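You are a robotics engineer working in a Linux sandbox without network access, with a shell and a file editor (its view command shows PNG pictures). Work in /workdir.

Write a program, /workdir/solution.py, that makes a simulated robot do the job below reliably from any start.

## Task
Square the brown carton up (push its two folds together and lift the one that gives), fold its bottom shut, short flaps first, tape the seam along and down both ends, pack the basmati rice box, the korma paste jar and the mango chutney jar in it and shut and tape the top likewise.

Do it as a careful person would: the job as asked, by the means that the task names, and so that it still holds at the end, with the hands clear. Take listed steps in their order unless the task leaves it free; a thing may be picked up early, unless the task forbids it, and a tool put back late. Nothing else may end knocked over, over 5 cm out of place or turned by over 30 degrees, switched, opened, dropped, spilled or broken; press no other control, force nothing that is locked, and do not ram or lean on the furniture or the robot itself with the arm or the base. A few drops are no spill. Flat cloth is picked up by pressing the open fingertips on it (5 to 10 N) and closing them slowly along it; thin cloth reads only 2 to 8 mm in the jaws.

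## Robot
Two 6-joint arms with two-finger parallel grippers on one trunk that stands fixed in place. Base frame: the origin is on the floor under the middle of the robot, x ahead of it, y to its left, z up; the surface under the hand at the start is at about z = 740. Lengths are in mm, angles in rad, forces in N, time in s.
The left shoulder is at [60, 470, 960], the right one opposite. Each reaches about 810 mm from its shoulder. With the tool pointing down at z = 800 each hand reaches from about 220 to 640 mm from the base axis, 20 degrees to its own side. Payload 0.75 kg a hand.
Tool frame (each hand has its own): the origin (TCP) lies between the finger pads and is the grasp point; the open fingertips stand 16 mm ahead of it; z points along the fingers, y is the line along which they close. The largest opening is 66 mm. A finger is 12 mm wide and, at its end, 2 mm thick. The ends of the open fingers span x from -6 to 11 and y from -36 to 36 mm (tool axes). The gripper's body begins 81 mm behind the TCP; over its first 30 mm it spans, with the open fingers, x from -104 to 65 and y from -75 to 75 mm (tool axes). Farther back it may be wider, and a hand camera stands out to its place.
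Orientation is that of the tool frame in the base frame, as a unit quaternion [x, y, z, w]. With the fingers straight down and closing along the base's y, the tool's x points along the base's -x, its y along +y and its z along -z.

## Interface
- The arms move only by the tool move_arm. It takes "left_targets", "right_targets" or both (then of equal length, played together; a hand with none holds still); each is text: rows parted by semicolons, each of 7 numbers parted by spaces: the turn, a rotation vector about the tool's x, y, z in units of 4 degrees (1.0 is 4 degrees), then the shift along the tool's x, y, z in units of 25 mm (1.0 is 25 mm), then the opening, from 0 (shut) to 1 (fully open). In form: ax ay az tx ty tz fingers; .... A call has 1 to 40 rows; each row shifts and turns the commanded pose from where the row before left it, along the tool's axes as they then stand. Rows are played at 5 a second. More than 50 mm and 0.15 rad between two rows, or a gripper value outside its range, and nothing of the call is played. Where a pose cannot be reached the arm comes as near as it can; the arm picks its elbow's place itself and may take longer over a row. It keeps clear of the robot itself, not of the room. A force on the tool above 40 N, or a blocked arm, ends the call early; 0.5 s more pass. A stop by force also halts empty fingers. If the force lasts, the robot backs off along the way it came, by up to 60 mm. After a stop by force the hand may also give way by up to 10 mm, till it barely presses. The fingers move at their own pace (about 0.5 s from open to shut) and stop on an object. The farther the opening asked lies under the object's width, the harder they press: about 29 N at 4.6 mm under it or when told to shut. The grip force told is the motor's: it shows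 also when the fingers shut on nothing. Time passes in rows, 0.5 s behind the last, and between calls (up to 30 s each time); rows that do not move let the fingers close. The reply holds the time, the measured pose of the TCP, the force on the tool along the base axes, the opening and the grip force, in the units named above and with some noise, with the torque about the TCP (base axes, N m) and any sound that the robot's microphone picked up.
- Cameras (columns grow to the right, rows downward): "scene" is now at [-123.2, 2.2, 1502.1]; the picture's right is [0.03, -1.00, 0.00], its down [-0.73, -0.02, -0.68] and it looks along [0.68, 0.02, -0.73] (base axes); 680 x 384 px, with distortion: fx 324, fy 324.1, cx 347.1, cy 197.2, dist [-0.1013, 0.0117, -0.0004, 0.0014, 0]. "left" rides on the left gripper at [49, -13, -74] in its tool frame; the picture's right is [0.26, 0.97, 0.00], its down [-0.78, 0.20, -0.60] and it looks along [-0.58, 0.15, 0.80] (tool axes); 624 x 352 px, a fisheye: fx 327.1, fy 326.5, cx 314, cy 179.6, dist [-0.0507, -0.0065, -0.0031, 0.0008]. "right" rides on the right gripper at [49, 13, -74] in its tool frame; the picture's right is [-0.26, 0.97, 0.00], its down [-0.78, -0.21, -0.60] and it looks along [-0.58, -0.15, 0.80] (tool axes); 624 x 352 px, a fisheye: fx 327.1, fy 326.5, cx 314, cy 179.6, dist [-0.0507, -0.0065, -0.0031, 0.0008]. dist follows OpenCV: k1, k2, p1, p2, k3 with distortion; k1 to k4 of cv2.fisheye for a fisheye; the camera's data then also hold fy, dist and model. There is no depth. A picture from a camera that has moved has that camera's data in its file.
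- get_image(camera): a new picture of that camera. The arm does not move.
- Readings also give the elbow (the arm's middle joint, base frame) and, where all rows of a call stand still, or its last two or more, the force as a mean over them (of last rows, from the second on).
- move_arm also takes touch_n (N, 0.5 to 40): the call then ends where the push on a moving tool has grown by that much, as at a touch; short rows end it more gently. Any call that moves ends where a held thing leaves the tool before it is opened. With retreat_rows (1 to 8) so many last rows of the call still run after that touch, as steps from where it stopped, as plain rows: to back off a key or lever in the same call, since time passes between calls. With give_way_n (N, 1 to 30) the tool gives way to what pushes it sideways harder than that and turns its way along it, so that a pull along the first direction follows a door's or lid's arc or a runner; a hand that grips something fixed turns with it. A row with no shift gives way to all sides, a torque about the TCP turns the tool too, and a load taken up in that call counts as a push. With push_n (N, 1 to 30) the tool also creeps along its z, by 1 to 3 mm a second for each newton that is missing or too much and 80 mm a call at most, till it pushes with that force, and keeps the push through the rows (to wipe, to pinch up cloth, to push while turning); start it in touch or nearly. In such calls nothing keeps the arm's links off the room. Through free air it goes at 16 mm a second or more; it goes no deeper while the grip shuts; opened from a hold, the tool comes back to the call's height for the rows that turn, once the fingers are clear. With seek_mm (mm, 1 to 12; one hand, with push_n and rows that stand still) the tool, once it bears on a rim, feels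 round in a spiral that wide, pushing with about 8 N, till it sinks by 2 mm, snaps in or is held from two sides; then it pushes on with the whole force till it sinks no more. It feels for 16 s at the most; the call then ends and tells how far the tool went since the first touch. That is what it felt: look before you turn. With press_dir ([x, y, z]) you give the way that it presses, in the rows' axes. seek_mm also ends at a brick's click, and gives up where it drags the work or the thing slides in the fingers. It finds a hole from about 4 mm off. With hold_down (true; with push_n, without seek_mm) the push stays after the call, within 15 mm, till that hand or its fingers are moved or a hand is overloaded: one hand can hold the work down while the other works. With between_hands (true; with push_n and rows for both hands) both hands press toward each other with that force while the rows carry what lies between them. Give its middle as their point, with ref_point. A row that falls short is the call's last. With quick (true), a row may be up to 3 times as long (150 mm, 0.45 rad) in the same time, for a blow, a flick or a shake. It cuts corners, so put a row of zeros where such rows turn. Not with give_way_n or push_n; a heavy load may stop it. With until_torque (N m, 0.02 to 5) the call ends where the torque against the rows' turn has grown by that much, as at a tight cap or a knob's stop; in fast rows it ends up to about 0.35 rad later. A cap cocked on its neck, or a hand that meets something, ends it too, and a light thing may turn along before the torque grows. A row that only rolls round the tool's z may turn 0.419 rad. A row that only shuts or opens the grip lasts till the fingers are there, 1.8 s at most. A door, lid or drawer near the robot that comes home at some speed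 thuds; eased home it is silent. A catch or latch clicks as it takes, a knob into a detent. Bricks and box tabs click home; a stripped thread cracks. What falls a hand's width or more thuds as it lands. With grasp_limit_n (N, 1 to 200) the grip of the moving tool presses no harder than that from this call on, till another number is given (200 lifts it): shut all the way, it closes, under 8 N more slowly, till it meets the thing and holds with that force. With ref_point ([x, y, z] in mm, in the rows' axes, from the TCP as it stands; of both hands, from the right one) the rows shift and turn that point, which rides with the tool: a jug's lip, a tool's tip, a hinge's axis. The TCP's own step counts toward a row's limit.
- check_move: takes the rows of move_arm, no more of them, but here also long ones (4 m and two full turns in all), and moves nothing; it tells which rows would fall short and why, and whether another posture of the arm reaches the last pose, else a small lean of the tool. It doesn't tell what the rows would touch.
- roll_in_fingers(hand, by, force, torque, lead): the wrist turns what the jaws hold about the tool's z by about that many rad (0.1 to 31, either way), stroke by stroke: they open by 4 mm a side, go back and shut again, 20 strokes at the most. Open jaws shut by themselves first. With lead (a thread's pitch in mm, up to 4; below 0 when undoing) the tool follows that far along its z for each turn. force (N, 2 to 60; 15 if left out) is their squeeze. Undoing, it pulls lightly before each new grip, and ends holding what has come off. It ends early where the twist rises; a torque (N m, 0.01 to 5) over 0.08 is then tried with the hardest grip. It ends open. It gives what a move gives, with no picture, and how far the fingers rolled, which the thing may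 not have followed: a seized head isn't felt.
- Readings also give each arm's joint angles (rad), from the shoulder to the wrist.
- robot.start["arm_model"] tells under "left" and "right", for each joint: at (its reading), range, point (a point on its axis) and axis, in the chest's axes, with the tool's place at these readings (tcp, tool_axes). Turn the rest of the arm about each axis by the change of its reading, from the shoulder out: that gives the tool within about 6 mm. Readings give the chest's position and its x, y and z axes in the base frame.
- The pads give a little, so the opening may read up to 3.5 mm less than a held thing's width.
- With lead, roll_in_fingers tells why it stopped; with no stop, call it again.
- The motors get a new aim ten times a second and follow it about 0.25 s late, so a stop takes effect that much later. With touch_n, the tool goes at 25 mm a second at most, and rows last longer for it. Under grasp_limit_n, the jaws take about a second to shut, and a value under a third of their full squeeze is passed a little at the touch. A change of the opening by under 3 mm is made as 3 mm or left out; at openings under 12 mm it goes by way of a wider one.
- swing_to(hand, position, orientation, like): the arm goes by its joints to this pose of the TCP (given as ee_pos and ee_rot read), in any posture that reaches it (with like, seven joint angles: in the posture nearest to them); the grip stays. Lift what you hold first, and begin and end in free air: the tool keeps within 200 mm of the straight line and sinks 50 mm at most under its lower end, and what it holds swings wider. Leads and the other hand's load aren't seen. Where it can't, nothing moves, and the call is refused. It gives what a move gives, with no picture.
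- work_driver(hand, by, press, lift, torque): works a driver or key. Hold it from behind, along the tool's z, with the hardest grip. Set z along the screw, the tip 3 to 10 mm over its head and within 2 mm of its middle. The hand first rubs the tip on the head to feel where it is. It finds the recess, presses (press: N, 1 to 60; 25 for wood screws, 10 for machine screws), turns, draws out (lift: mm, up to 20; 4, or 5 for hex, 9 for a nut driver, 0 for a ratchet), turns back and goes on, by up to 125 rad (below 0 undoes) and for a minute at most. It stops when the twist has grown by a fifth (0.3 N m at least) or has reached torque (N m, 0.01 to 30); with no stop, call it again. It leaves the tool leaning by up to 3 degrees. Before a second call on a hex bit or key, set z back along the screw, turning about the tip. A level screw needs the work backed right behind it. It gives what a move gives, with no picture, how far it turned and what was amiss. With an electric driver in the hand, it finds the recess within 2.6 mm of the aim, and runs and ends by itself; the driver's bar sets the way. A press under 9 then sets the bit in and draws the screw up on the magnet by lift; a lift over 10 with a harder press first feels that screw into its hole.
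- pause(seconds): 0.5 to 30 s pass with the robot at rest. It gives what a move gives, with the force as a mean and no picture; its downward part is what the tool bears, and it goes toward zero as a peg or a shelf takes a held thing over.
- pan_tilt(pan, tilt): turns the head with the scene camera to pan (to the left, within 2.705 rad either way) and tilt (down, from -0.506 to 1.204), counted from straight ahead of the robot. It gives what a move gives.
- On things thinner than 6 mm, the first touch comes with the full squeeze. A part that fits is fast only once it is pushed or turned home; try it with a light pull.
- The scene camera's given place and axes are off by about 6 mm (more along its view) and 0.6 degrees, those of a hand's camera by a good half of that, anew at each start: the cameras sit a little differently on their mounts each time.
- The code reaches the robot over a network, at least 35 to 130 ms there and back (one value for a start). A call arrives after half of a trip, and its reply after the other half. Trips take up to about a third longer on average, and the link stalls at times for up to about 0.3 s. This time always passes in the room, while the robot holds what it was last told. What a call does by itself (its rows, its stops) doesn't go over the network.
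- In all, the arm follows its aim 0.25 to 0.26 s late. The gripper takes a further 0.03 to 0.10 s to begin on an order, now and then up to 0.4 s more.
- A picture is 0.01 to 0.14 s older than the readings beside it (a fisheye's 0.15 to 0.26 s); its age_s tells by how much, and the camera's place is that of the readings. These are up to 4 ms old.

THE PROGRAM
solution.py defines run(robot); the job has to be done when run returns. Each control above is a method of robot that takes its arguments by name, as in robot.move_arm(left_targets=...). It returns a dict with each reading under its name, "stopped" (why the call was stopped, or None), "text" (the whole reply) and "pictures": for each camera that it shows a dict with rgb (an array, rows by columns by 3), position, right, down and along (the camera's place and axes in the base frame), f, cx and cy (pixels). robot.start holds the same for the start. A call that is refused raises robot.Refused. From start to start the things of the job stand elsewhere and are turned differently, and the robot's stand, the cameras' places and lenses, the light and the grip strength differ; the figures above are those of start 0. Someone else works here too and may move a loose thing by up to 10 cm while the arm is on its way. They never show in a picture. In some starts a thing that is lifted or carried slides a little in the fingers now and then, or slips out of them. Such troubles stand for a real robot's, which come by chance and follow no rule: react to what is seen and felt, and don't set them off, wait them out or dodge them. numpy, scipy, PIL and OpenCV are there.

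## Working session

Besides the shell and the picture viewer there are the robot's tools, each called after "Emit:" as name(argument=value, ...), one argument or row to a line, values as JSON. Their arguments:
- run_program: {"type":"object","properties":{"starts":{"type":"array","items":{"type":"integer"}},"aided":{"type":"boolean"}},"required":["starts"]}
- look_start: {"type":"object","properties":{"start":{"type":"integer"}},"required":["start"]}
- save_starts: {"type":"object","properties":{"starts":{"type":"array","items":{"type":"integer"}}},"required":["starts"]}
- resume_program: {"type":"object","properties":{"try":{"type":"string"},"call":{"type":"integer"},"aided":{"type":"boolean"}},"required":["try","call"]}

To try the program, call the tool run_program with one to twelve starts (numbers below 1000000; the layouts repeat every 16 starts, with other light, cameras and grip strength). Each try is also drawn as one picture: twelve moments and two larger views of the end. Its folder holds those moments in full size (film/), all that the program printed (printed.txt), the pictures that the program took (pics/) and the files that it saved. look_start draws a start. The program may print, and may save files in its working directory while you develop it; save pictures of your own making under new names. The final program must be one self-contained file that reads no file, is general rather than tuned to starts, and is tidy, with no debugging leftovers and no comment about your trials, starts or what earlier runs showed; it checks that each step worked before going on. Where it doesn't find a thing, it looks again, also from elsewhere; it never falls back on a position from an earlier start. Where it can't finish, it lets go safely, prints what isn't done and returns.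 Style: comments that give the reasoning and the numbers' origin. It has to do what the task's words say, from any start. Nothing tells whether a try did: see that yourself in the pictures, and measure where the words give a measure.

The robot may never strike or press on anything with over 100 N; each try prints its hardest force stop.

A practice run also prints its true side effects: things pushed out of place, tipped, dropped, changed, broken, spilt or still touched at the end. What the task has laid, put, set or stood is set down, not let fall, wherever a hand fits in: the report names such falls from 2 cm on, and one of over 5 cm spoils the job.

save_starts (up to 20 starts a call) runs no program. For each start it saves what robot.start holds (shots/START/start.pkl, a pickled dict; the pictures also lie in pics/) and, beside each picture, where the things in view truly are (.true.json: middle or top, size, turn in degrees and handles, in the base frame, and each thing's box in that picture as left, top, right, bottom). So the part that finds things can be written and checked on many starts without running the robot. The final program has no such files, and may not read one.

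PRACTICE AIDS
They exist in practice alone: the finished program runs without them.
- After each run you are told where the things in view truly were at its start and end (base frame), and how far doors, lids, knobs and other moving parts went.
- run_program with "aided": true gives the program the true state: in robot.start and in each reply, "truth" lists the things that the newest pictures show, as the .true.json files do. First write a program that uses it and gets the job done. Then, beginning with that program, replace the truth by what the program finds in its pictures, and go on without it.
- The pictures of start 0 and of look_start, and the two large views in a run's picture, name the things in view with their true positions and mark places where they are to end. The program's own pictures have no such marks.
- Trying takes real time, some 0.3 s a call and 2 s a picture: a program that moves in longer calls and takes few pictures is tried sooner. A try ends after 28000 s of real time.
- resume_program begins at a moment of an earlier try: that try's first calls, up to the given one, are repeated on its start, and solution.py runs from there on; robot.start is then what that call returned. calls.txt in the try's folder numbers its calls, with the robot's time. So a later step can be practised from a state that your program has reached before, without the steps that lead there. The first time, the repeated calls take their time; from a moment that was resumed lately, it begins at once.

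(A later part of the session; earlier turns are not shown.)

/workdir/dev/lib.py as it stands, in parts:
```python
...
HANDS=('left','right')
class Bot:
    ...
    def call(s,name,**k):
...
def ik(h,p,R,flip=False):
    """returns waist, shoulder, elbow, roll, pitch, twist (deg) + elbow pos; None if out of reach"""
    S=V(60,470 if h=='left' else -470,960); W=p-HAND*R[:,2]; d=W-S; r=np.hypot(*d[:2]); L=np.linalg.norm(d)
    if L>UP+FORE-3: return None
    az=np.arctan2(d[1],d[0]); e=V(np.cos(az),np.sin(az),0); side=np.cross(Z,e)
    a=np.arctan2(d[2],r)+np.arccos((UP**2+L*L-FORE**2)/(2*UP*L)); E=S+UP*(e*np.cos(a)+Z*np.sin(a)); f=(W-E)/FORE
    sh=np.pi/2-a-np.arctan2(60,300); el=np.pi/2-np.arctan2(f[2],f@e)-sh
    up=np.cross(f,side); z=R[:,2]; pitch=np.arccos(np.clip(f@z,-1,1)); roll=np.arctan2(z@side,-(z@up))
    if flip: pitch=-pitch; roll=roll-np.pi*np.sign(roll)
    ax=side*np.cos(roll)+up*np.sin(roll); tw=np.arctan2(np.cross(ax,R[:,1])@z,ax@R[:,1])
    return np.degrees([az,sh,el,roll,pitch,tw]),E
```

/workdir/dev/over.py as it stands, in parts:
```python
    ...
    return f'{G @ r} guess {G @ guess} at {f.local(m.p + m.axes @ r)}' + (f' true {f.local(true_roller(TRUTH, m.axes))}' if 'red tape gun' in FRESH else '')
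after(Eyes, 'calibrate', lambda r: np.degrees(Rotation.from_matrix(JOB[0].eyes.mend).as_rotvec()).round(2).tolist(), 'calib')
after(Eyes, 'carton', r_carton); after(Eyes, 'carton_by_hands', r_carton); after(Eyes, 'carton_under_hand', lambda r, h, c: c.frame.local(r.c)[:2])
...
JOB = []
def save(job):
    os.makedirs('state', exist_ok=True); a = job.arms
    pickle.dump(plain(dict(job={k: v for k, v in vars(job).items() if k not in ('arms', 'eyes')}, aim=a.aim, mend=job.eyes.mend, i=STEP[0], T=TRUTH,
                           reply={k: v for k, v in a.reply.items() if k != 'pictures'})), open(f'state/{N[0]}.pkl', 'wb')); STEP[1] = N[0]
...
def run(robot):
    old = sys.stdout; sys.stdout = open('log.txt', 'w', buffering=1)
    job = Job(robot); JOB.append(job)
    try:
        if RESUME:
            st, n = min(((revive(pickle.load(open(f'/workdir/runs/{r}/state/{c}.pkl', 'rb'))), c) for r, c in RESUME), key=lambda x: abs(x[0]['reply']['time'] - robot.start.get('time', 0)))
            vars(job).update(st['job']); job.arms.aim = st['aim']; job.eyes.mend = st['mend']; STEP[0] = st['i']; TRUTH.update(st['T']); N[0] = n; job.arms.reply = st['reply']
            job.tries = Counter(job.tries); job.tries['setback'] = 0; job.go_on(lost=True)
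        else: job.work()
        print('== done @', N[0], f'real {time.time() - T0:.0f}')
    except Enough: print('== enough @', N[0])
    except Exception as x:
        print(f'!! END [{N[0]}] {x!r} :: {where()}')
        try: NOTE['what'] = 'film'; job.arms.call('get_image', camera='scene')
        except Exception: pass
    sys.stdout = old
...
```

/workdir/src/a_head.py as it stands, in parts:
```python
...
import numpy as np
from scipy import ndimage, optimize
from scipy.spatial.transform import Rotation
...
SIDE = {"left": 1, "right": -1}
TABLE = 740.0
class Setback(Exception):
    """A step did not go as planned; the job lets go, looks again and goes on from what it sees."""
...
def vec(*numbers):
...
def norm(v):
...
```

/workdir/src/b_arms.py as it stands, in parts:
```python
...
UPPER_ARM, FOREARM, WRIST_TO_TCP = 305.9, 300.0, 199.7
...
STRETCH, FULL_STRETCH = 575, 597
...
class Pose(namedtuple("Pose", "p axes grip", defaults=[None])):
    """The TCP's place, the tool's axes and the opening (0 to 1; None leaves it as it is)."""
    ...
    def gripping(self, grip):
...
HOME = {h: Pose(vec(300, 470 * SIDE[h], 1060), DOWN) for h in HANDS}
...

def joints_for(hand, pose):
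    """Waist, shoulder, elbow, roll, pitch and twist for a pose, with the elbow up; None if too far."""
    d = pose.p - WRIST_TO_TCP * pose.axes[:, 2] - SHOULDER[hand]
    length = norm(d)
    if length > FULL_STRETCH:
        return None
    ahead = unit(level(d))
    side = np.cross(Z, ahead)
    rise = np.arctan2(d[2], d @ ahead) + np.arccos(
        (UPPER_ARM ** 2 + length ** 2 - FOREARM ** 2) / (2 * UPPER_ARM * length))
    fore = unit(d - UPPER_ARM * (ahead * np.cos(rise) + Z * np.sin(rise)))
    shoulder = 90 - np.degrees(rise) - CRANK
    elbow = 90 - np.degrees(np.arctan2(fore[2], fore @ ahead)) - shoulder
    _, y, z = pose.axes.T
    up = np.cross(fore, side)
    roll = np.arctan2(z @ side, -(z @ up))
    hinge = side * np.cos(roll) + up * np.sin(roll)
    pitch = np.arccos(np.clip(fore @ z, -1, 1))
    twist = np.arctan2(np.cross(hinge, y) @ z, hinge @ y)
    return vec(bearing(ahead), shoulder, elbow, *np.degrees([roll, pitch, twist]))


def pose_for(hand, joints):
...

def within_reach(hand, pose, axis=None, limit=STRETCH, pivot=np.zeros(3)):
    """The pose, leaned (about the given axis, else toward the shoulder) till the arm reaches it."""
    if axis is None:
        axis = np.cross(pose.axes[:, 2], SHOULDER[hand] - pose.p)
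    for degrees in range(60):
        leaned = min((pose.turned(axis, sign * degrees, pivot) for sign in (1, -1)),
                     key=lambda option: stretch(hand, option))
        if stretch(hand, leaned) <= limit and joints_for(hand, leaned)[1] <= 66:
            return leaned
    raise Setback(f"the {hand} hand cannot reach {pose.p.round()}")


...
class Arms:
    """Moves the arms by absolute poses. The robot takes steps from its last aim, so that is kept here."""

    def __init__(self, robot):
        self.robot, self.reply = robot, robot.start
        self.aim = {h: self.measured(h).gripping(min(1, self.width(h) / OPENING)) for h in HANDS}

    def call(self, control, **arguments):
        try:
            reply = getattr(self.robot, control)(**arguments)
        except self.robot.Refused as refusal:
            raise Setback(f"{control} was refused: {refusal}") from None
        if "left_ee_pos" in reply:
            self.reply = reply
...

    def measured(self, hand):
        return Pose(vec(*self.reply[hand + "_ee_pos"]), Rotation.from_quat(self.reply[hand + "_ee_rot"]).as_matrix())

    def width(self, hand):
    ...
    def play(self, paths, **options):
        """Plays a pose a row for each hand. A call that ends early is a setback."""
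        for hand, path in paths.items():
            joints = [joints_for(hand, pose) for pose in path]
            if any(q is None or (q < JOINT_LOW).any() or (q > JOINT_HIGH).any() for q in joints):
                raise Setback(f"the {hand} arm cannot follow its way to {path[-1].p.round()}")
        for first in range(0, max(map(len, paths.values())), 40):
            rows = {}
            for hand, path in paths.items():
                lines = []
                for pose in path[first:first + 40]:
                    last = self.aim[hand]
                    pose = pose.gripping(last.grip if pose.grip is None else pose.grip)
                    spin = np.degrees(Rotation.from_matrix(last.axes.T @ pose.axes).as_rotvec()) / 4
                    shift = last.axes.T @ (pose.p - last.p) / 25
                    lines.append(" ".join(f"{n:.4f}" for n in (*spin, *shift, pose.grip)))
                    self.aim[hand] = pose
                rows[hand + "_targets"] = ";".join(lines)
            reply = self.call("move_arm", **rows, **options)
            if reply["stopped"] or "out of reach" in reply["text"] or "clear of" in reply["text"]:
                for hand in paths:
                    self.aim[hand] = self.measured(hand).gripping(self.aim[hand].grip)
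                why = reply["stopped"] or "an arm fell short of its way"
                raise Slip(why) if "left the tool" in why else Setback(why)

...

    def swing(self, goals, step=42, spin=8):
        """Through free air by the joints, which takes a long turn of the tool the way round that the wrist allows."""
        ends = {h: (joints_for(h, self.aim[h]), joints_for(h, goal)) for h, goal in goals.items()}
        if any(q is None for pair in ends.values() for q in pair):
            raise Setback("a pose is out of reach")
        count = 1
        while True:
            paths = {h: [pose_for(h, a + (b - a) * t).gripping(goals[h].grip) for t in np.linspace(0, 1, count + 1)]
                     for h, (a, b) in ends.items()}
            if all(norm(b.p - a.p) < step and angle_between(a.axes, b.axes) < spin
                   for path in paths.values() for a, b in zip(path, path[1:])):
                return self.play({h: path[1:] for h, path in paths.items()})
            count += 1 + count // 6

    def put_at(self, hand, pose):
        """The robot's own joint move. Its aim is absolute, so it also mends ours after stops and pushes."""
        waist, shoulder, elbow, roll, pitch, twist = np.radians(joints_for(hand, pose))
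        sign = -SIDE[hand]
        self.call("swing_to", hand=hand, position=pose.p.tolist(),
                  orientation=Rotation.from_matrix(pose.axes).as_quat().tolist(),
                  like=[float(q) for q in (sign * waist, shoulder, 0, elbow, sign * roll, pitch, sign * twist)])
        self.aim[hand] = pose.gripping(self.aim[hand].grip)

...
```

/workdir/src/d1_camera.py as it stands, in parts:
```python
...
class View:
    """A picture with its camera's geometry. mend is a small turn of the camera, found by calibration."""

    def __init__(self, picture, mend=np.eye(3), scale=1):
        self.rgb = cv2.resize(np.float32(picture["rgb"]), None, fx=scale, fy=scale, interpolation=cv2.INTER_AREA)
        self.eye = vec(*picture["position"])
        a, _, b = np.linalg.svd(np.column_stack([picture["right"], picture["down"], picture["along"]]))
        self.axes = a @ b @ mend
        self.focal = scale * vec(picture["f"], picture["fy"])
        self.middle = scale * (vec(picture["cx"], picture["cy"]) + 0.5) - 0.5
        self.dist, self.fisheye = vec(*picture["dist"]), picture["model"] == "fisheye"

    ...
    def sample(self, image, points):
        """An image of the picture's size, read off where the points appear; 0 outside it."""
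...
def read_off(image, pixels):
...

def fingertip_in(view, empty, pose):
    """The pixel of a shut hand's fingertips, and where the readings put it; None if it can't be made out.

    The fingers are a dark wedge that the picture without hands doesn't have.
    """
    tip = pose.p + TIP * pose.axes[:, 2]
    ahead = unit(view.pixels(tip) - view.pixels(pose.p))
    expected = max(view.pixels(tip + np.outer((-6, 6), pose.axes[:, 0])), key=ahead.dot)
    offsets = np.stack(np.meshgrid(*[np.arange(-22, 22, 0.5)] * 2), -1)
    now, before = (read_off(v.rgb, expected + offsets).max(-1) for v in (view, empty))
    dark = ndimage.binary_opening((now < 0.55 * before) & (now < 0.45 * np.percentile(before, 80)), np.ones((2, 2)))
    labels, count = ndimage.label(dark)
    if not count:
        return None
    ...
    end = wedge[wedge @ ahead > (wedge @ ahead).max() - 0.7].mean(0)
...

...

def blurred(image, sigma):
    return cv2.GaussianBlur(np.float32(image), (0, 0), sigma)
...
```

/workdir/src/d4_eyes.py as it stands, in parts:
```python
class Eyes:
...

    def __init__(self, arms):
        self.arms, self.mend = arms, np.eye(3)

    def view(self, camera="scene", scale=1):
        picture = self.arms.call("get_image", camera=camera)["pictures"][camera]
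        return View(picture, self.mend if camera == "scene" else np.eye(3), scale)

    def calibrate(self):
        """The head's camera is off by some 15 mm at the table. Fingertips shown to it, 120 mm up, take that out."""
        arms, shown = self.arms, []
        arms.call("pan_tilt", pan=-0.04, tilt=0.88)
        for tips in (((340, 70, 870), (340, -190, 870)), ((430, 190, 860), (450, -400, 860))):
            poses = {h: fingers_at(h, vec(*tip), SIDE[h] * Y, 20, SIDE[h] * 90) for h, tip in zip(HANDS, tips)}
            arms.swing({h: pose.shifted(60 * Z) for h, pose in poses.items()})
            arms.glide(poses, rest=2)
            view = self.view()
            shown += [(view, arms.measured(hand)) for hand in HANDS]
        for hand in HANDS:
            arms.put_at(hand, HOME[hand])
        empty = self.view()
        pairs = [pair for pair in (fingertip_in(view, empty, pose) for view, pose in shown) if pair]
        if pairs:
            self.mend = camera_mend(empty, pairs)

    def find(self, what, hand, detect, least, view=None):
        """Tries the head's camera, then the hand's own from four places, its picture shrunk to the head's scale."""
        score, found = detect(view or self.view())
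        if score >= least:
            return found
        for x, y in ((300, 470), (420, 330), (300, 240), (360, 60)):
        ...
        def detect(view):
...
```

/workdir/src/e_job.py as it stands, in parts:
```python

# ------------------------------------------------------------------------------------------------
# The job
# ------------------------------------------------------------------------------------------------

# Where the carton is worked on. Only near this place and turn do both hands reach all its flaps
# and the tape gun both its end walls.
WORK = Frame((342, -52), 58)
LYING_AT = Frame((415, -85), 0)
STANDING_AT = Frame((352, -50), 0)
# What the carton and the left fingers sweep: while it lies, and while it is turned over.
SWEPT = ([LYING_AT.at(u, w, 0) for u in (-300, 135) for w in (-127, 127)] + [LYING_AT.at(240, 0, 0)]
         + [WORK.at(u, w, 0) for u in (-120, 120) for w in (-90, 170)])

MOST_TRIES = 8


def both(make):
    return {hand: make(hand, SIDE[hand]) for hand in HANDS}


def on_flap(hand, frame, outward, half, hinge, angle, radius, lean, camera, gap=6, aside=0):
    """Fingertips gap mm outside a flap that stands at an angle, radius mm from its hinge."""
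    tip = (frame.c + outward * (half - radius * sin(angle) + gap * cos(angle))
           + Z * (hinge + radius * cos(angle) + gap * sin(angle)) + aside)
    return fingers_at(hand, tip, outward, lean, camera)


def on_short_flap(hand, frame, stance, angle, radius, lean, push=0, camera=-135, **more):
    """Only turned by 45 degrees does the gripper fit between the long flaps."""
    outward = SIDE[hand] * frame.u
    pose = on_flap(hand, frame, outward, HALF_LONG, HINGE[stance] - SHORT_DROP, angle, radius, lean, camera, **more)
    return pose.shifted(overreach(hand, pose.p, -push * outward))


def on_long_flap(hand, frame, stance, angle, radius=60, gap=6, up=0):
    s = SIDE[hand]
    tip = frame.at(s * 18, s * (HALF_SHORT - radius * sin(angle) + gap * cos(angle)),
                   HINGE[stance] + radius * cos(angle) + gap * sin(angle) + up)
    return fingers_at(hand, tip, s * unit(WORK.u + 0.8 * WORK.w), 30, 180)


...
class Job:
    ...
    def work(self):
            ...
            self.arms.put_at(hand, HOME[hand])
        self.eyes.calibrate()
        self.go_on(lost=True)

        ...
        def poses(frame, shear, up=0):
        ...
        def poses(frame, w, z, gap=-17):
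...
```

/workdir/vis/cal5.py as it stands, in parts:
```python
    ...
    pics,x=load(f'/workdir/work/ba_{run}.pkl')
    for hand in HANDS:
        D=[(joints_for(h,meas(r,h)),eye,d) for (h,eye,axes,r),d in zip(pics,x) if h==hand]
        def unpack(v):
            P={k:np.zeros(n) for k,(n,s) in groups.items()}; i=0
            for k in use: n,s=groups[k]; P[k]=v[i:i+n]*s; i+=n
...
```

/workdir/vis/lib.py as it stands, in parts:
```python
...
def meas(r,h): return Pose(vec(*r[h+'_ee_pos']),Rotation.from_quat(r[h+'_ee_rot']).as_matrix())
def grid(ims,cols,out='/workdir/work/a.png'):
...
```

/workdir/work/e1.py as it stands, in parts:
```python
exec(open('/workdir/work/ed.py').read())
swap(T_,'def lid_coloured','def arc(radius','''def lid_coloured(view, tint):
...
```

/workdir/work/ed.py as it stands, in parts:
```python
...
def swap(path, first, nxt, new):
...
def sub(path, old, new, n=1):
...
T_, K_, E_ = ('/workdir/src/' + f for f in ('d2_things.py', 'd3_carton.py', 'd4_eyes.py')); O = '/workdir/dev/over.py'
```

```bash
cd /workdir && python3 - <<'E'
exec(open('/workdir/work/ed.py').read())
sub(B,'''def joints_for(hand, pose):
    """Waist, shoulder, elbow, roll, pitch and twist for a pose, with the elbow up; None if too far."""''','''def joints_for(hand, pose, limit=FULL_STRETCH):
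    """Waist, shoulder, elbow, roll, pitch and twist for a pose, with the elbow up; None if too far."""''')
sub(B,"    if length > FULL_STRETCH:\n","    if length > limit:\n")
sub(B,'''np.arccos(
        (UPPER_ARM ** 2 + length ** 2 - FOREARM ** 2) / (2 * UPPER_ARM * length))''','''np.arccos(
        min(1, (UPPER_ARM ** 2 + length ** 2 - FOREARM ** 2) / (2 * UPPER_ARM * length)))''')
sub(B,'''def within_reach(hand''','''def bent(hand, pose, angles):
    """The pose that the arm takes when each of its joints turns by a further angle."""
    return pose_for(hand, joints_for(hand, pose, np.inf) + angles).gripping(pose.grip)


def within_reach(hand''')
sub(B,'''    """Moves the arms by absolute poses. The robot takes steps from its last aim, so that is kept here."""
''','''    """Moves the arms by absolute poses. The robot takes steps from its last aim, so that is kept here.

    Each joint truly stands some degrees from its reading. All poses outside this class are true ones.
    """
''')
sub(B,"        self.robot, self.reply = robot, robot.start\n","        self.robot, self.reply = robot, robot.start\n        self.offsets = {h: np.zeros(6) for h in HANDS}\n")
sub(B,'''    def measured(self, hand):
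        return Pose(vec(*self.reply[hand + "_ee_pos"]), Rotation.from_quat(self.reply[hand + "_ee_rot"]).as_matrix())
''','''    def reading(self, hand):
        return Pose(vec(*self.reply[hand + "_ee_pos"]), Rotation.from_quat(self.reply[hand + "_ee_rot"]).as_matrix())

    def measured(self, hand):
        return bent(hand, self.reading(hand), self.offsets[hand])

    def as_read(self, hand, pose):
        return bent(hand, pose, -self.offsets[hand])
''')
sub(B,'''                    last = self.aim[hand]
                    pose = pose.gripping(last.grip if pose.grip is None else pose.grip)
                    spin = np.degrees(Rotation.from_matrix(last.axes.T @ pose.axes).as_rotvec()) / 4
                    shift = last.axes.T @ (pose.p - last.p) / 25
''','''                    pose = pose.gripping(self.aim[hand].grip if pose.grip is None else pose.grip)
                    start, end = self.as_read(hand, self.aim[hand]), self.as_read(hand, pose)
                    spin = np.degrees(Rotation.from_matrix(start.axes.T @ end.axes).as_rotvec()) / 4
                    shift = start.axes.T @ (end.p - start.p) / 25
''')
sub(B,'''        waist, shoulder, elbow, roll, pitch, twist = np.radians(joints_for(hand, pose))
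        sign = -SIDE[hand]
        self.call("swing_to", hand=hand, position=pose.p.tolist(),
                  orientation=Rotation.from_matrix(pose.axes).as_quat().tolist(),''','''        goal, sign = self.as_read(hand, pose), -SIDE[hand]
        waist, shoulder, elbow, roll, pitch, twist = np.radians(joints_for(hand, goal, np.inf))
        self.call("swing_to", hand=hand, position=goal.p.tolist(),
                  orientation=Rotation.from_matrix(goal.axes).as_quat().tolist(),''')
sub(B,"def swing(self, goals, step=42, spin=8):","def swing(self, goals, step=42, spin=7.5):")
sub(D,'''    """A picture with its camera's geometry. mend is a small turn of the camera, found by calibration."""

    def __init__(self, picture, mend=np.eye(3), scale=1):''','''    """A picture with its camera's geometry."""

    def __init__(self, picture, scale=1):''')
sub(D,"self.axes = a @ b @ mend","self.axes = a @ b")
swap(D,'def fingertip_in','def blurred','')
open('/workdir/src/d1_check.py','w').write('''

# ------------------------------------------------------------------------------------------------
# Calibration
# ------------------------------------------------------------------------------------------------

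# The left arm's joints for its looks at the table; the right arm mirrors them. Each joint varies
# widely, so that its error shows apart from the others', and the fingers stay 170 mm or more up.
LOOKS = [(0, -10, 135, -65, 30, -115), (-15, 35, 65, -15, 100, -125), (-25, 35, 65, -10, 95, -15),
         (-55, -20, 140, 55, 45, 135), (-25, 30, 80, -45, 85, 50), (-40, 30, 70, -50, 75, 50),
         (-50, 20, 95, 45, 30, 55), (-60, 30, 65, 40, 70, 145)]
MIRROR = vec(-1, 1, 1, -1, 1, -1)
CAMERAS = (*HANDS, "scene")
# How large the errors are said to be: of each joint, and of a camera's place and turn in its own axes.
JOINT_SPREAD, MOUNT_SPREAD = vec(1.5, 1, 1, 3, 2, 2), vec(4, 4, 6, 0.5, 0.5, 0.5)

Shot = namedtuple("Shot", "camera view reading")


def true_camera(shot, offsets, mounts):
    """Where the camera truly was, and its axes, given the errors of the joints and of the cameras' mounts."""
    view, mount = shot.view, mounts[shot.camera]
    eye, axes = view.eye + view.axes @ mount[:3], view.axes @ Rotation.from_rotvec(np.radians(mount[3:])).as_matrix()
    if shot.camera == "scene":
        return eye, axes
    hand = bent(shot.camera, shot.reading, offsets[shot.camera])
    spin = hand.axes @ shot.reading.axes.T
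    return hand.p + spin @ (eye - shot.reading.p), spin @ axes


def spots_in(view):
    """Distinct spots of the wood's grain and of what lies there, in a map of the table's top, with their looks."""
    x, y = np.mgrid[270:720:1.25, -680:640:1.25]
    table = np.dstack([x, y, np.full(x.shape, TABLE)])
    green = np.log(view.sample(view.rgb[..., 1], table) + 10)
    # The fingers are dark, and what lies far aside is seen too flatly.
    clear = (green > np.log(0.3 * np.percentile(view.rgb[..., 1], 90) + 10)) & (
        np.linalg.norm(table - view.eye, axis=-1) < 2 * (view.eye[2] - TABLE))
    grain = np.uint8(np.clip(128 + 400 * (green - blurred(green, 12)), 0, 255))
    sift = cv2.SIFT_create(contrastThreshold=0.012, edgeThreshold=14)
    spots = sift.detect(grain, cv2.erode(np.uint8(clear), np.ones((13, 13), np.uint8)))
    spots = sorted({spot.pt: spot for spot in spots}.values(), key=lambda spot: -spot.response * spot.size)[:2000]
    for spot in spots:
        spot.angle = 0      # all maps lie the same way round
    spots, looks = sift.compute(grain, spots)
    return read_off(table, np.array([spot.pt for spot in spots])) if spots else [], looks


def same_spots(first, second):
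    """Pairs of places that look alike in two maps and agree on one distortion between them."""
    (a, a_looks), (b, b_looks) = first, second
    if min(len(a), len(b)) < 10:
        return []
    unlike = spatial.distance.cdist(a_looks, b_looks) + 1e3 * (spatial.distance.cdist(a, b) > 70)
    best, runner_up = np.partition(unlike, 1, axis=1)[:, :2].T
    sure = (best < 0.8 * runner_up) & (best < 300)
    a, b = a[sure], b[unlike.argmin(1)[sure]]
    if len(a) < 10:
        return []
    _, agree = cv2.findHomography(a[:, :2], b[:, :2], cv2.RANSAC, 2.5)
    pairs = [pair for pair, fits in zip(zip(a, b), agree) if fits]
    return pairs[::1 + len(pairs) // 60] if len(pairs) >= 10 else []


def calibration(shots):
    """The errors of joints and mounts with which all pictures show the table's spots at the same places."""
    maps = [spots_in(shot.view) for shot in shots]
    pairs = [((i, j), pair) for i in range(len(maps)) for j in range(i) for pair in same_spots(maps[i], maps[j])]
    if len(pairs) < 100:
        raise Setback("the cameras find too little in common")
    index, points = map(np.array, zip(*pairs))
    eyes = np.array([shot.view.eye for shot in shots])[index]
    rays = np.einsum("nki,nkij->nkj", points - eyes, np.array([shot.view.axes for shot in shots])[index])
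    pixel = np.linalg.norm((rays ** 2).sum(-1) / (eyes[..., 2] - TABLE), axis=1) / shots[0].view.focal[0]
    # A spot above the table misses only along the line between the two eyes, so the two ways count apart.
    along = eyes[:, 0] - points[:, 0]
    along = along / along[:, 2:] - (eyes[:, 1] - points[:, 1]) / (eyes[:, 1, 2:] - TABLE)
    along /= np.linalg.norm(along, axis=1, keepdims=True)
    ways = np.stack([along, np.cross(Z, along)], 1) / pixel[:, None, None]

    def errors(numbers):
        numbers = numbers.reshape(5, 6)
        return dict(zip(HANDS, numbers[:2] * JOINT_SPREAD)), dict(zip(CAMERAS, numbers[2:] * MOUNT_SPREAD))

    def misses(numbers):
        eye, axes = (np.array(part)[index] for part in zip(*(true_camera(shot, *errors(numbers)) for shot in shots)))
        sight = np.einsum("nkij,nkj->nki", axes, rays)
        hits = eye + sight * (TABLE - eye[..., 2:]) / sight[..., 2:]
        return np.einsum("nki,ni->nk", ways, hits[:, 0] - hits[:, 1]).ravel()

    # Gauss-Newton steps that heed ever fewer of the misses, down to those of about a pixel.
    numbers = np.zeros(30)
    for tolerance in (30, 15, 8, 4, 2, 1.5, 1, 1, 1):
        miss = misses(numbers)
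        slopes = np.column_stack([misses(numbers + step) - miss for step in 1e-3 * np.eye(30)]) * 1e3
        for _ in range(4):
            weighted = slopes.T / (1 + (miss / tolerance) ** 2) ** 2
            step = -np.linalg.solve(weighted @ slopes + 2 * np.eye(30), weighted @ miss + 2 * numbers)
            numbers, miss = numbers + step, miss + slopes @ step
    if (abs(miss) < 1.5).mean() < 0.5:
        raise Setback("the cameras do not agree")
    return errors(numbers)
''')
sub(A,"from scipy import ndimage, optimize","from scipy import ndimage, spatial")
swap(E_,'    def __init__(self, arms):','    def find(self','''    def __init__(self, arms):
        self.arms, self.mounts = arms, {camera: np.zeros(6) for camera in CAMERAS}

    def shot(self, camera, scale=1):
        view = View(self.arms.call("get_image", camera=camera)["pictures"][camera], scale)
        return Shot(camera, view, self.arms.reading(camera) if camera in HANDS else None)

    def view(self, camera="scene", scale=1):
        shot = self.shot(camera, scale)
        shot.view.eye, shot.view.axes = true_camera(shot, self.arms.offsets, self.mounts)
        return shot.view

    def calibrate(self):
        """Hands and cameras are up to 20 mm and 6 degrees from where they are read; looks at the table take that out."""
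        arms = self.arms
        arms.call("pan_tilt", pan=-0.04, tilt=0.88)
        for hand in HANDS:
            arms.put_at(hand, HOME[hand])
        shots = [self.shot("scene")]
        # One hand comes in over the middle as the other goes out.
        for left, right in zip(LOOKS, LOOKS[::-1]):
            arms.swing({"left": pose_for("left", left).gripping(1), "right": pose_for("right", right * MIRROR).gripping(1)})
            arms.call("pause", seconds=0.5)
            shots += [self.shot(hand) for hand in HANDS]
        arms.offsets, self.mounts = calibration(shots)
        for hand in HANDS:
            arms.put_at(hand, HOME[hand])

''')
sub(J,'''        for hand in HANDS:
            self.arms.put_at(hand, HOME[hand])
        self.eyes.calibrate()
''','''        self.eyes.calibrate()
''')
sub(O,"np.degrees(Rotation.from_matrix(JOB[0].eyes.mend).as_rotvec()).round(2).tolist()","' '.join(map(str, [*JOB[0].arms.offsets.values(), *JOB[0].eyes.mounts.values()]))")
sub(O,"mend=job.eyes.mend,","cal=(a.offsets, job.eyes.mounts),")
sub(O,"job.eyes.mend = st['mend']","job.arms.offsets, job.eyes.mounts = st['cal']")
E
grep -n "optimize\." src/*.py; ./bld last=0 && python3 - <<'E'
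exec(open('/workdir/vis/lib.py').read())
qs=[joints_for('left',HOME['left'])]+[vec(*q) for q in LOOKS]
qr=[joints_for('right',HOME['right'])]+[vec(*q)*MIRROR for q in LOOKS[::-1]]
for a,b,c,d in zip(qs,qs[1:],qr,qr[1:]):
    P=[(pose_for('left',a+(b-a)*t),pose_for('right',c+(d-c)*t)) for t in np.linspace(0,1,20)]
    print(round(min(p.p[2] for p,_ in P)),round(min(p.p[2] for _,p in P)),round(min(norm(p.p-q.p) for p,q in P)),round(max(p.p[0] for p,_ in P)))
E
```

```text
960 1014 432 430
938 957 365 481
929 928 289 481
929 949 289 467
924 924 455 410
949 929 289 410
928 929 289 473
957 938 365 474
```

Emit:
run_program(
  starts=[53,54,47,45],
  aided=true,
)

```text
start 53: the program ran to its end; ended at 84 s after 40 calls; force stops 0; side effects: none; picture: runs/129_start53/film.png
truly, at the start (base frame, mm): basmati rice box middle [664.0, 201.0, 773.0], turned -175.0 degrees; brown carton inside top [435.0, -70.0, 818.0], turned -108.0 degrees; korma paste jar middle [382.0, 108.0, 773.0], turned -79.0 degrees; mango chutney jar middle [548.0, 132.0, 773.0], turned 138.0 degrees; lid middle [382.0, 108.0, 802.0], turned -79.0 degrees; brown carton front bottom flap middle [393.0, -57.0, 742.0], turned to 0.0 degrees (shut 90.0, open 0.0); brown carton left bottom flap middle [407.0, -24.0, 748.0], turned to 0.0 degrees (shut 90.0, open 0.0); brown carton back bottom flap middle [347.0, -200.0, 751.0], turned to 0.0 degrees (shut 90.0, open 0.0); brown carton left wall middle [488.0, -50.0, 748.0], turned to 2.0 degrees (shut 90.0, open 0.0); brown carton back wall middle [432.0, -226.0, 751.0], turned to 178.0 degrees (shut 90.0, open 0.0); lid middle [548.0, 132.0, 802.0], turned 138.0 degrees; brown carton left top flap middle [569.0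, -76.0, 748.0], turned to 0.0 degrees (shut 90.0, open 0.0); brown carton front top flap middle [562.0, -110.0, 742.0], turned to 0.0 degrees (shut 90.0, open 0.0); brown carton back top flap middle [517.0, -253.0, 751.0], turned to 0.0 degrees (shut 90.0, open 0.0); gold star middle [495.0, 345.0, 777.0], turned -90.0 degrees; wooden bead middle [430.0, 406.0, 752.0], turned 90.0 degrees
truly, at the end (base frame, mm): basmati rice box middle [664.0, 201.0, 773.0], turned -175.0 degrees; brown carton inside top [435.0, -70.0, 818.0], turned -108.0 degrees; korma paste jar middle [382.0, 108.0, 773.0], turned -79.0 degrees; mango chutney jar middle [548.0, 132.0, 773.0], turned 138.0 degrees; wooden bead middle [430.0, 468.0, 752.0], turned 90.0 degrees; wooden bead middle [430.0, 406.0, 752.0], turned 90.0 degrees; wooden bead middle [430.0, 530.0, 752.0], turned 90.0 degrees; wooden bead middle [492.0, 437.0, 752.0], turned 90.0 degrees; wooden bead middle [492.0, 499.0, 752.0], turned 90.0 degrees; gold star middle [495.0, 345.0, 777.0], turned -90.0 degrees; red tape gun middle [501.0, -506.0, 769.0], turned 21.0 degrees; brown carton right bottom flap middle [341.0, -234.0, 744.0], turned to -0.0 degrees (shut 90.0, open 0.0); brown carton right wall middle [422.0, -260.0, 744.0], turned to 2.0 degrees (shut 90.0, open 0.0); white candle middle [582.0, 463.0, 773.0], turned 90.0 degrees; red candle middle [582.0, 508.0, 773.0], turned 90.0 degrees; white candle middle [582.0, 418.0, 773.0], turned 90.0 degrees
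truly, parts that move: brown carton front bottom flap turns from 90 (shut) to 0 (open) degrees: 0 at the start, 0 to 0 on the way, 0 at the end; brown carton left bottom flap turns from 90 (shut) to 0 (open) degrees: 0 at the start, 0 to 0 on the way, 0 at the end; brown carton back bottom flap turns from 90 (shut) to 0 (open) degrees: 0 at the start, 0 to 0 on the way, 0 at the end; brown carton left wall turns from 90 (shut) to 0 (open) degrees: 2 at the start, 2 to 2 on the way, 2 at the end; brown carton back wall turns from 90 (shut) to 0 (open) degrees: 178 at the start, 178 to 178 on the way, 178 at the end; brown carton left top flap turns from 90 (shut) to 0 (open) degrees: 0 at the start, 0 to 0 on the way, 0 at the end; brown carton front top flap turns from 90 (shut) to 0 (open) degrees: 0 at the start, 0 to 0 on the way, 0 at the end; brown carton back top flap turns from 90 (shut) to 0 (open) degrees: 0 at the start, 0 to 0 on the way, 0 at the end

start 54: the program ran to its end; ended at 78 s after 40 calls; force stops 0; side effects: none; picture: runs/129_start54/film.png
truly, at the start (base frame, mm): basmati rice box middle [490.0, -28.0, 773.0], turned -100.0 degrees; brown carton inside top [400.0, -205.0, 818.0], turned -90.0 degrees; korma paste jar middle [604.0, 99.0, 773.0], turned 142.0 degrees; mango chutney jar middle [493.0, 167.0, 773.0], turned 62.0 degrees; brown carton left bottom flap middle [360.0, -170.0, 748.0], turned to 0.0 degrees (shut 90.0, open 0.0); brown carton front bottom flap middle [356.0, -205.0, 742.0], turned to 0.0 degrees (shut 90.0, open 0.0); red tree stand middle [485.0, 610.0, 855.0], turned -90.0 degrees; brown carton left wall middle [445.0, -170.0, 748.0], turned to 2.0 degrees (shut 90.0, open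 0.0); brown carton back bottom flap middle [356.0, -355.0, 751.0], turned to 0.0 degrees (shut 90.0, open 0.0); brown carton left top flap middle [530.0, -170.0, 748.0], turned to 0.0 degrees (shut 90.0, open 0.0); brown carton back wall middle [445.0, -355.0, 751.0], turned to 178.0 degrees (shut 90.0, open 0.0); brown carton front top flap middle [534.0, -205.0, 742.0], turned to 0.0 degrees (shut 90.0, open 0.0); wooden bead middle [380.0, 430.0, 752.0], turned 90.0 degrees; brown carton back top flap middle [534.0, -355.0, 751.0], turned to 0.0 degrees (shut 90.0, open 0.0); wooden bead middle [442.0, 399.0, 752.0], turned 90.0 degrees; red candle middle [532.0, 408.0, 773.0], turned 90.0 degrees
truly, at the end (base frame, mm): brown carton middle [445.0, -205.0, 742.0], turned -90.0 degrees; basmati rice box middle [490.0, -28.0, 773.0], turned -100.0 degrees; brown carton inside top [400.0, -205.0, 818.0], turned -90.0 degrees; korma paste jar middle [604.0, 99.0, 773.0], turned 142.0 degrees; mango chutney jar middle [493.0, 167.0, 773.0], turned 62.0 degrees; wooden bead middle [380.0, 430.0, 752.0], turned 90.0 degrees; brown carton back bottom flap middle [356.0, -355.0, 751.0], turned to 0.0 degrees (shut 90.0, open 0.0); wooden bead middle [380.0, 368.0, 752.0], turned 90.0 degrees; wooden bead middle [442.0, 399.0, 752.0], turned 90.0 degrees; wooden bead middle [380.0, 306.0, 752.0], turned 90.0 degrees; brown carton back wall middle [445.0, -355.0, 751.0], turned to 178.0 degrees (shut 90.0, open 0.0); wooden bead middle [442.0, 337.0, 752.0], turned 90.0 degrees; red tape gun middle [454.0, -621.0, 769.0], turned 10.0 degrees; red candle middle [532.0, 408.0, 773.0], turned 90.0 degrees; red tree stand middle [485.0, 610.0, 855.0], turned -90.0 degrees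; white candle middle [532.0, 363.0, 773.0], turned 90.0 degrees
truly, parts that move: brown carton left bottom flap turns from 90 (shut) to 0 (open) degrees: 0 at the start, 0 to 0 on the way, 0 at the end; brown carton front bottom flap turns from 90 (shut) to 0 (open) degrees: 0 at the start, 0 to 0 on the way, 0 at the end; brown carton left wall turns from 90 (shut) to 0 (open) degrees: 2 at the start, 2 to 2 on the way, 2 at the end; brown carton back bottom flap turns from 90 (shut) to 0 (open) degrees: 0 at the start, 0 to 0 on the way, 0 at the end; brown carton left top flap turns from 90 (shut) to 0 (open) degrees: 0 at the start, 0 to 0 on the way, 0 at the end; brown carton back wall turns from 90 (shut) to 0 (open) degrees: 178 at the start, 178 to 178 on the way, 178 at the end; brown carton front top flap turns from 90 (shut) to 0 (open) degrees: 0 at the start, 0 to 0 on the way, 0 at the end; brown carton back top flap turns from 90 (shut) to 0 (open) degrees: 0 at the start, 0 to 0 on the way, 0 at the end

start 47: the program ran to its end; ended at 83 s after 40 calls; force stops 0; side effects: none; picture: runs/129_start47/film.png
truly, at the start (base frame, mm): basmati rice box middle [556.0, 176.0, 773.0], turned -138.0 degrees; brown carton inside top [392.0, -146.0, 818.0], turned -89.0 degrees; korma paste jar middle [387.0, 24.0, 773.0], turned 79.0 degrees; mango chutney jar middle [299.0, 35.0, 773.0], turned 11.0 degrees; brown carton back wall middle [439.0, -295.0, 751.0], turned to 178.0 degrees (shut 90.0, open 0.0); brown carton back bottom flap middle [350.0, -296.0, 751.0], turned to 0.0 degrees (shut 90.0, open 0.0); brown carton back top flap middle [528.0, -294.0, 751.0], turned to 0.0 degrees (shut 90.0, open 0.0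); lid middle [299.0, 35.0, 802.0], turned 11.0 degrees; brown carton front bottom flap middle [348.0, -146.0, 742.0], turned to 0.0 degrees (shut 90.0, open 0.0); brown carton left wall middle [436.0, -110.0, 748.0], turned to 2.0 degrees (shut 90.0, open 0.0); brown carton left bottom flap middle [352.0, -111.0, 748.0], turned to 0.0 degrees (shut 90.0, open 0.0); brown carton front top flap middle [526.0, -144.0, 742.0], turned to 0.0 degrees (shut 90.0, open 0.0); lid middle [387.0, 24.0, 802.0], turned 79.0 degrees; brown carton left top flap middle [521.0, -109.0, 748.0], turned to 0.0 degrees (shut 90.0, open 0.0); carton leaflet middle [696.0, -217.0, 873.0], turned -86.0 degrees; gold star middle [445.0, 245.0, 777.0], turned -90.0 degrees
truly, at the end (base frame, mm): basmati rice box middle [556.0, 176.0, 773.0], turned -138.0 degrees; brown carton inside top [392.0, -146.0, 818.0], turned -89.0 degrees; korma paste jar middle [387.0, 24.0, 773.0], turned 79.0 degrees; mango chutney jar middle [299.0, 35.0, 773.0], turned 11.0 degrees; wooden bead middle [380.0, 430.0, 752.0], turned 90.0 degrees; wooden bead middle [380.0, 368.0, 752.0], turned 90.0 degrees; wooden bead middle [442.0, 399.0, 752.0], turned 90.0 degrees; brown carton back bottom flap middle [350.0, -296.0, 751.0], turned to 0.0 degrees (shut 90.0, open 0.0); wooden bead middle [380.0, 306.0, 752.0], turned 90.0 degrees; wooden bead middle [442.0, 337.0, 752.0], turned 90.0 degrees; brown carton back wall middle [439.0, -295.0, 751.0], turned to 178.0 degrees (shut 90.0, open 0.0); red candle middle [532.0, 408.0, 773.0], turned 90.0 degrees; red tree stand middle [485.0, 610.0, 855.0], turned -90.0 degrees; white candle middle [532.0, 363.0, 773.0], turned 90.0 degrees; gold star middle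 [445.0, 245.0, 777.0], turned -90.0 degrees; white candle middle [532.0, 318.0, 773.0], turned 90.0 degrees
truly, parts that move: brown carton back wall turns from 90 (shut) to 0 (open) degrees: 178 at the start, 178 to 178 on the way, 178 at the end; brown carton back bottom flap turns from 90 (shut) to 0 (open) degrees: 0 at the start, 0 to 0 on the way, 0 at the end; brown carton back top flap turns from 90 (shut) to 0 (open) degrees: 0 at the start, 0 to 0 on the way, 0 at the end; brown carton front bottom flap turns from 90 (shut) to 0 (open) degrees: 0 at the start, 0 to 0 on the way, 0 at the end; brown carton left wall turns from 90 (shut) to 0 (open) degrees: 2 at the start, 2 to 2 on the way, 2 at the end; brown carton left bottom flap turns from 90 (shut) to 0 (open) degrees: 0 at the start, 0 to 0 on the way, 0 at the end; brown carton front top flap turns from 90 (shut) to 0 (open) degrees: 0 at the start, 0 to 0 on the way, 0 at the end; brown carton left top flap turns from 90 (shut) to 0 (open) degrees: 0 at the start, 0 to 0 on the way, 0 at the end

start 45: the program ran to its end; ended at 80 s after 40 calls; force stops 0; side effects: none; picture: runs/129_start45/film.png
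truly, at the start (base frame, mm): brown carton middle [445.0, -55.0, 742.0], turned -90.0 degrees; basmati rice box middle [524.0, 259.0, 773.0], turned -13.0 degrees; brown carton inside top [400.0, -55.0, 818.0], turned -90.0 degrees; korma paste jar middle [334.0, 209.0, 773.0], turned 10.0 degrees; mango chutney jar middle [411.0, 149.0, 773.0], turned 102.0 degrees; brown carton left bottom flap middle [360.0, -20.0, 748.0], turned to 0.0 degrees (shut 90.0, open 0.0); brown carton front bottom flap middle [356.0, -55.0, 742.0], turned to 0.0 degrees (shut 90.0, open 0.0); brown carton left wall middle [445.0, -20.0, 748.0], turned to 2.0 degrees (shut 90.0, open 0.0); brown carton back bottom flap middle [356.0, -205.0, 751.0], turned to 0.0 degrees (shut 90.0, open 0.0); lid middle [334.0, 209.0, 802.0], turned 10.0 degrees; brown carton back wall middle [445.0, -205.0, 751.0], turned to 178.0 degrees (shut 90.0, open 0.0); lid middle [411.0, 149.0, 802.0], turned 102.0 degrees; brown carton left top flap middle [530.0, -20.0, 748.0], turned to 0.0 degrees (shut 90.0, open 0.0); brown carton front top flap middle [534.0, -55.0, 742.0], turned to 0.0 degrees (shut 90.0, open 0.0); brown carton back top flap middle [534.0, -205.0, 751.0], turned to 0.0 degrees (shut 90.0, open 0.0); gold star middle [445.0, 395.0, 777.0], turned -90.0 degrees
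truly, at the end (base frame, mm): basmati rice box middle [524.0, 259.0, 773.0], turned -13.0 degrees; brown carton inside top [400.0, -55.0, 818.0], turned -90.0 degrees; korma paste jar middle [334.0, 209.0, 773.0], turned 10.0 degrees; mango chutney jar middle [411.0, 149.0, 773.0], turned 102.0 degrees; wooden bead middle [380.0, 456.0, 752.0], turned 90.0 degrees; wooden bead middle [380.0, 518.0, 752.0], turned 90.0 degrees; gold star middle [445.0, 395.0, 777.0], turned -90.0 degrees; wooden bead middle [380.0, 580.0, 752.0], turned 90.0 degrees; red tape gun middle [454.0, -471.0, 769.0], turned 10.0 degrees; wooden bead middle [442.0, 487.0, 752.0], turned 90.0 degrees; wooden bead middle [442.0, 549.0, 752.0], turned 90.0 degrees; lid middle [334.0, 209.0, 802.0], turned 10.0 degrees; white candle middle [532.0, 468.0, 773.0], turned 90.0 degrees; white candle middle [532.0, 513.0, 773.0], turned 90.0 degrees; red candle middle [532.0, 423.0, 773.0], turned 90.0 degrees; red candle middle [532.0, 558.0, 773.0], turned 90.0 degrees
truly, parts that move: brown carton left bottom flap turns from 90 (shut) to 0 (open) degrees: 0 at the start, 0 to 0 on the way, 0 at the end; brown carton front bottom flap turns from 90 (shut) to 0 (open) degrees: 0 at the start, 0 to 0 on the way, 0 at the end; brown carton left wall turns from 90 (shut) to 0 (open) degrees: 2 at the start, 2 to 2 on the way, 2 at the end; brown carton back bottom flap turns from 90 (shut) to 0 (open) degrees: 0 at the start, 0 to 0 on the way, 0 at the end; brown carton back wall turns from 90 (shut) to 0 (open) degrees: 178 at the start, 178 to 178 on the way, 178 at the end; brown carton left top flap turns from 90 (shut) to 0 (open) degrees: 0 at the start, 0 to 0 on the way, 0 at the end;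 brown carton front top flap turns from 90 (shut) to 0 (open) degrees: 0 at the start, 0 to 0 on the way, 0 at the end; brown carton back top flap turns from 90 (shut) to 0 (open) degrees: 0 at the start, 0 to 0 on the way, 0 at the end
```

```bash
cd /workdir && for d in runs/129*; do echo $d; grep -v '^  \[' $d/log.txt | cut -c1-260; done
```

```text
runs/129_start45
   [38] calibrate 16.1s: [ 0.4  0.4 -0.  -1.4 -1.   0.8] [-0.1 -0.  -0.1  0.1  0.   1.5] [-1.1  1.   2.5 -0.3  0.3  0.3] [-0.8  2.   6.8 -0.2 -0.1  0. ] [ 3.7 -2.3 -3.  -0.2  0.2  0.6]
-- @38
      carton score 598.81
   [39] carton 1.2s: lying [445.6 -59.9] psi -0.7 sh 2 flaps [0 0 0 0 0 0 0 0]
      rice box score 1.01
      korma jar score 0.75
      mango jar score 0.83
   [40] goods 0.3s: r [529.2 258.2   0. ] -12 err [ 5.2 -0.8] 1 z 773 tilt 0 | k [341. 209.   0.] 0 err [7. 0.] 0 z 773 tilt 0 | m [414. 146.   0.] 0 err [ 3. -3.] 0 z 773 tilt 0
== enough @ 40
runs/129_start47
   [38] calibrate 19.1s: [-1.2  1.5 -0.9  4.4 -1.5  1.9] [ 0.8  0.4 -0.4 -2.1 -2.   0.9] [1.3 0.6 3.1 0.  0.  0.1] [ 2.4  1.3 11.6  0.2 -0.1  0. ] [ 1.2 -1.6  4.2 -0.  -0.3  0.8]
-- @38
      carton score 595.88
   [39] carton 0.8s: lying [ 439.9 -143.5] psi 0.9 sh 2 flaps [0 0 0 0 0 0 0 0]
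      rice box score 1.01
      korma jar score 0.89
      mango jar score 0.69
   [40] goods 0.3s: r [565.2 179.8   0. ] 41 err [9.2 3.8] -1 z 773 tilt 0 | k [393.  28.   0.] 0 err [6. 4.] 0 z 773 tilt 0 | m [309.  39.   0.] 0 err [10.  4.] 0 z 773 tilt 0
== enough @ 40
runs/129_start53
   [38] calibrate 17.5s: [ 1.6  0.1  0.4 -1.5  0.9 -0. ] [ 2.5  0.1 -0.2 -3.9 -2.8 -1.4] [ 1.3  0.4  6.5  0.4  0.1 -0. ] [ 0.5 -3.1  1.7  0.3  0.1 -0.1] [ 2.2 -2.3  7.   0.  -0.  -1. ]
-- @38
      carton score 627.81
   [39] carton 1.2s: lying [479.9 -72.8] psi -16.4 sh 2 flaps [0 0 0 0 0 0 0 0]
      rice box score 0.98
      korma jar score 0.73
      mango jar score 0.77
   [40] goods 0.3s: r [662.2 214.    0. ] 6 err [-1.8 13. ] 1 z 773 tilt 0 | k [387. 114.   0.] 0 err [5. 6.] 0 z 773 tilt 0 | m [551. 141.   0.] 0 err [3. 9.] 0 z 773 tilt 0
== enough @ 40
runs/129_start54
   [38] calibrate 14.3s: [ 1.3  0.  -0.4 -3.1 -0.3 -1.3] [ 1.3  0.5 -0.9 -3.5 -1.1  0.8] [-0.1  2.6 -5.9 -0.3  0.1 -0. ] [ 0.9 -1.9  1.7  0.1  0.   0.1] [ 5.5 -0.9  1.  -0.2  0.4  0.3]
-- @38
      carton score 632.39
   [39] carton 1.3s: lying [ 451.  -208.1] psi 0.8 sh 2 flaps [0 0 0 0 0 0 0 0] | err [-3.   5.9] 0.8 true  sh 2 [0 0 0 0 0 0 0 0] tilt 0
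      rice box score 0.84
      korma jar score 0.81
      mango jar score 0.85
   [40] goods 0.3s: r [498.  -25.2   0. ] 81 err [8.  2.8] 1 z 773 tilt 0 | k [606.  99.   0.] 0 err [2. 0.] 0 z 773 tilt 0 | m [496. 166.   0.] 0 err [ 3. -1.] 0 z 773 tilt 0
== enough @ 40
```

```bash
cd /workdir && cat > vis/cal8.py <<'E'
exec(open('/workdir/vis/lib.py').read())
def cal_shots(run):
    return [Shot({'l':'left','r':'right','s':'scene'}[f[-5]],View(p),None if f[-5]=='s' else meas(r,{'l':'left','r':'right'}[f[-5]])) for f,p,T,r,n in shots('calib',run)]
if __name__=='__main__':
    S=cal_shots(sys.argv[1]); grid([cv2.resize(s.view.rgb,(312,176),interpolation=cv2.INTER_AREA) for s in S[1:]],4)
E
python3 vis/cal8.py 129_start47
```

```text
(no output)
```

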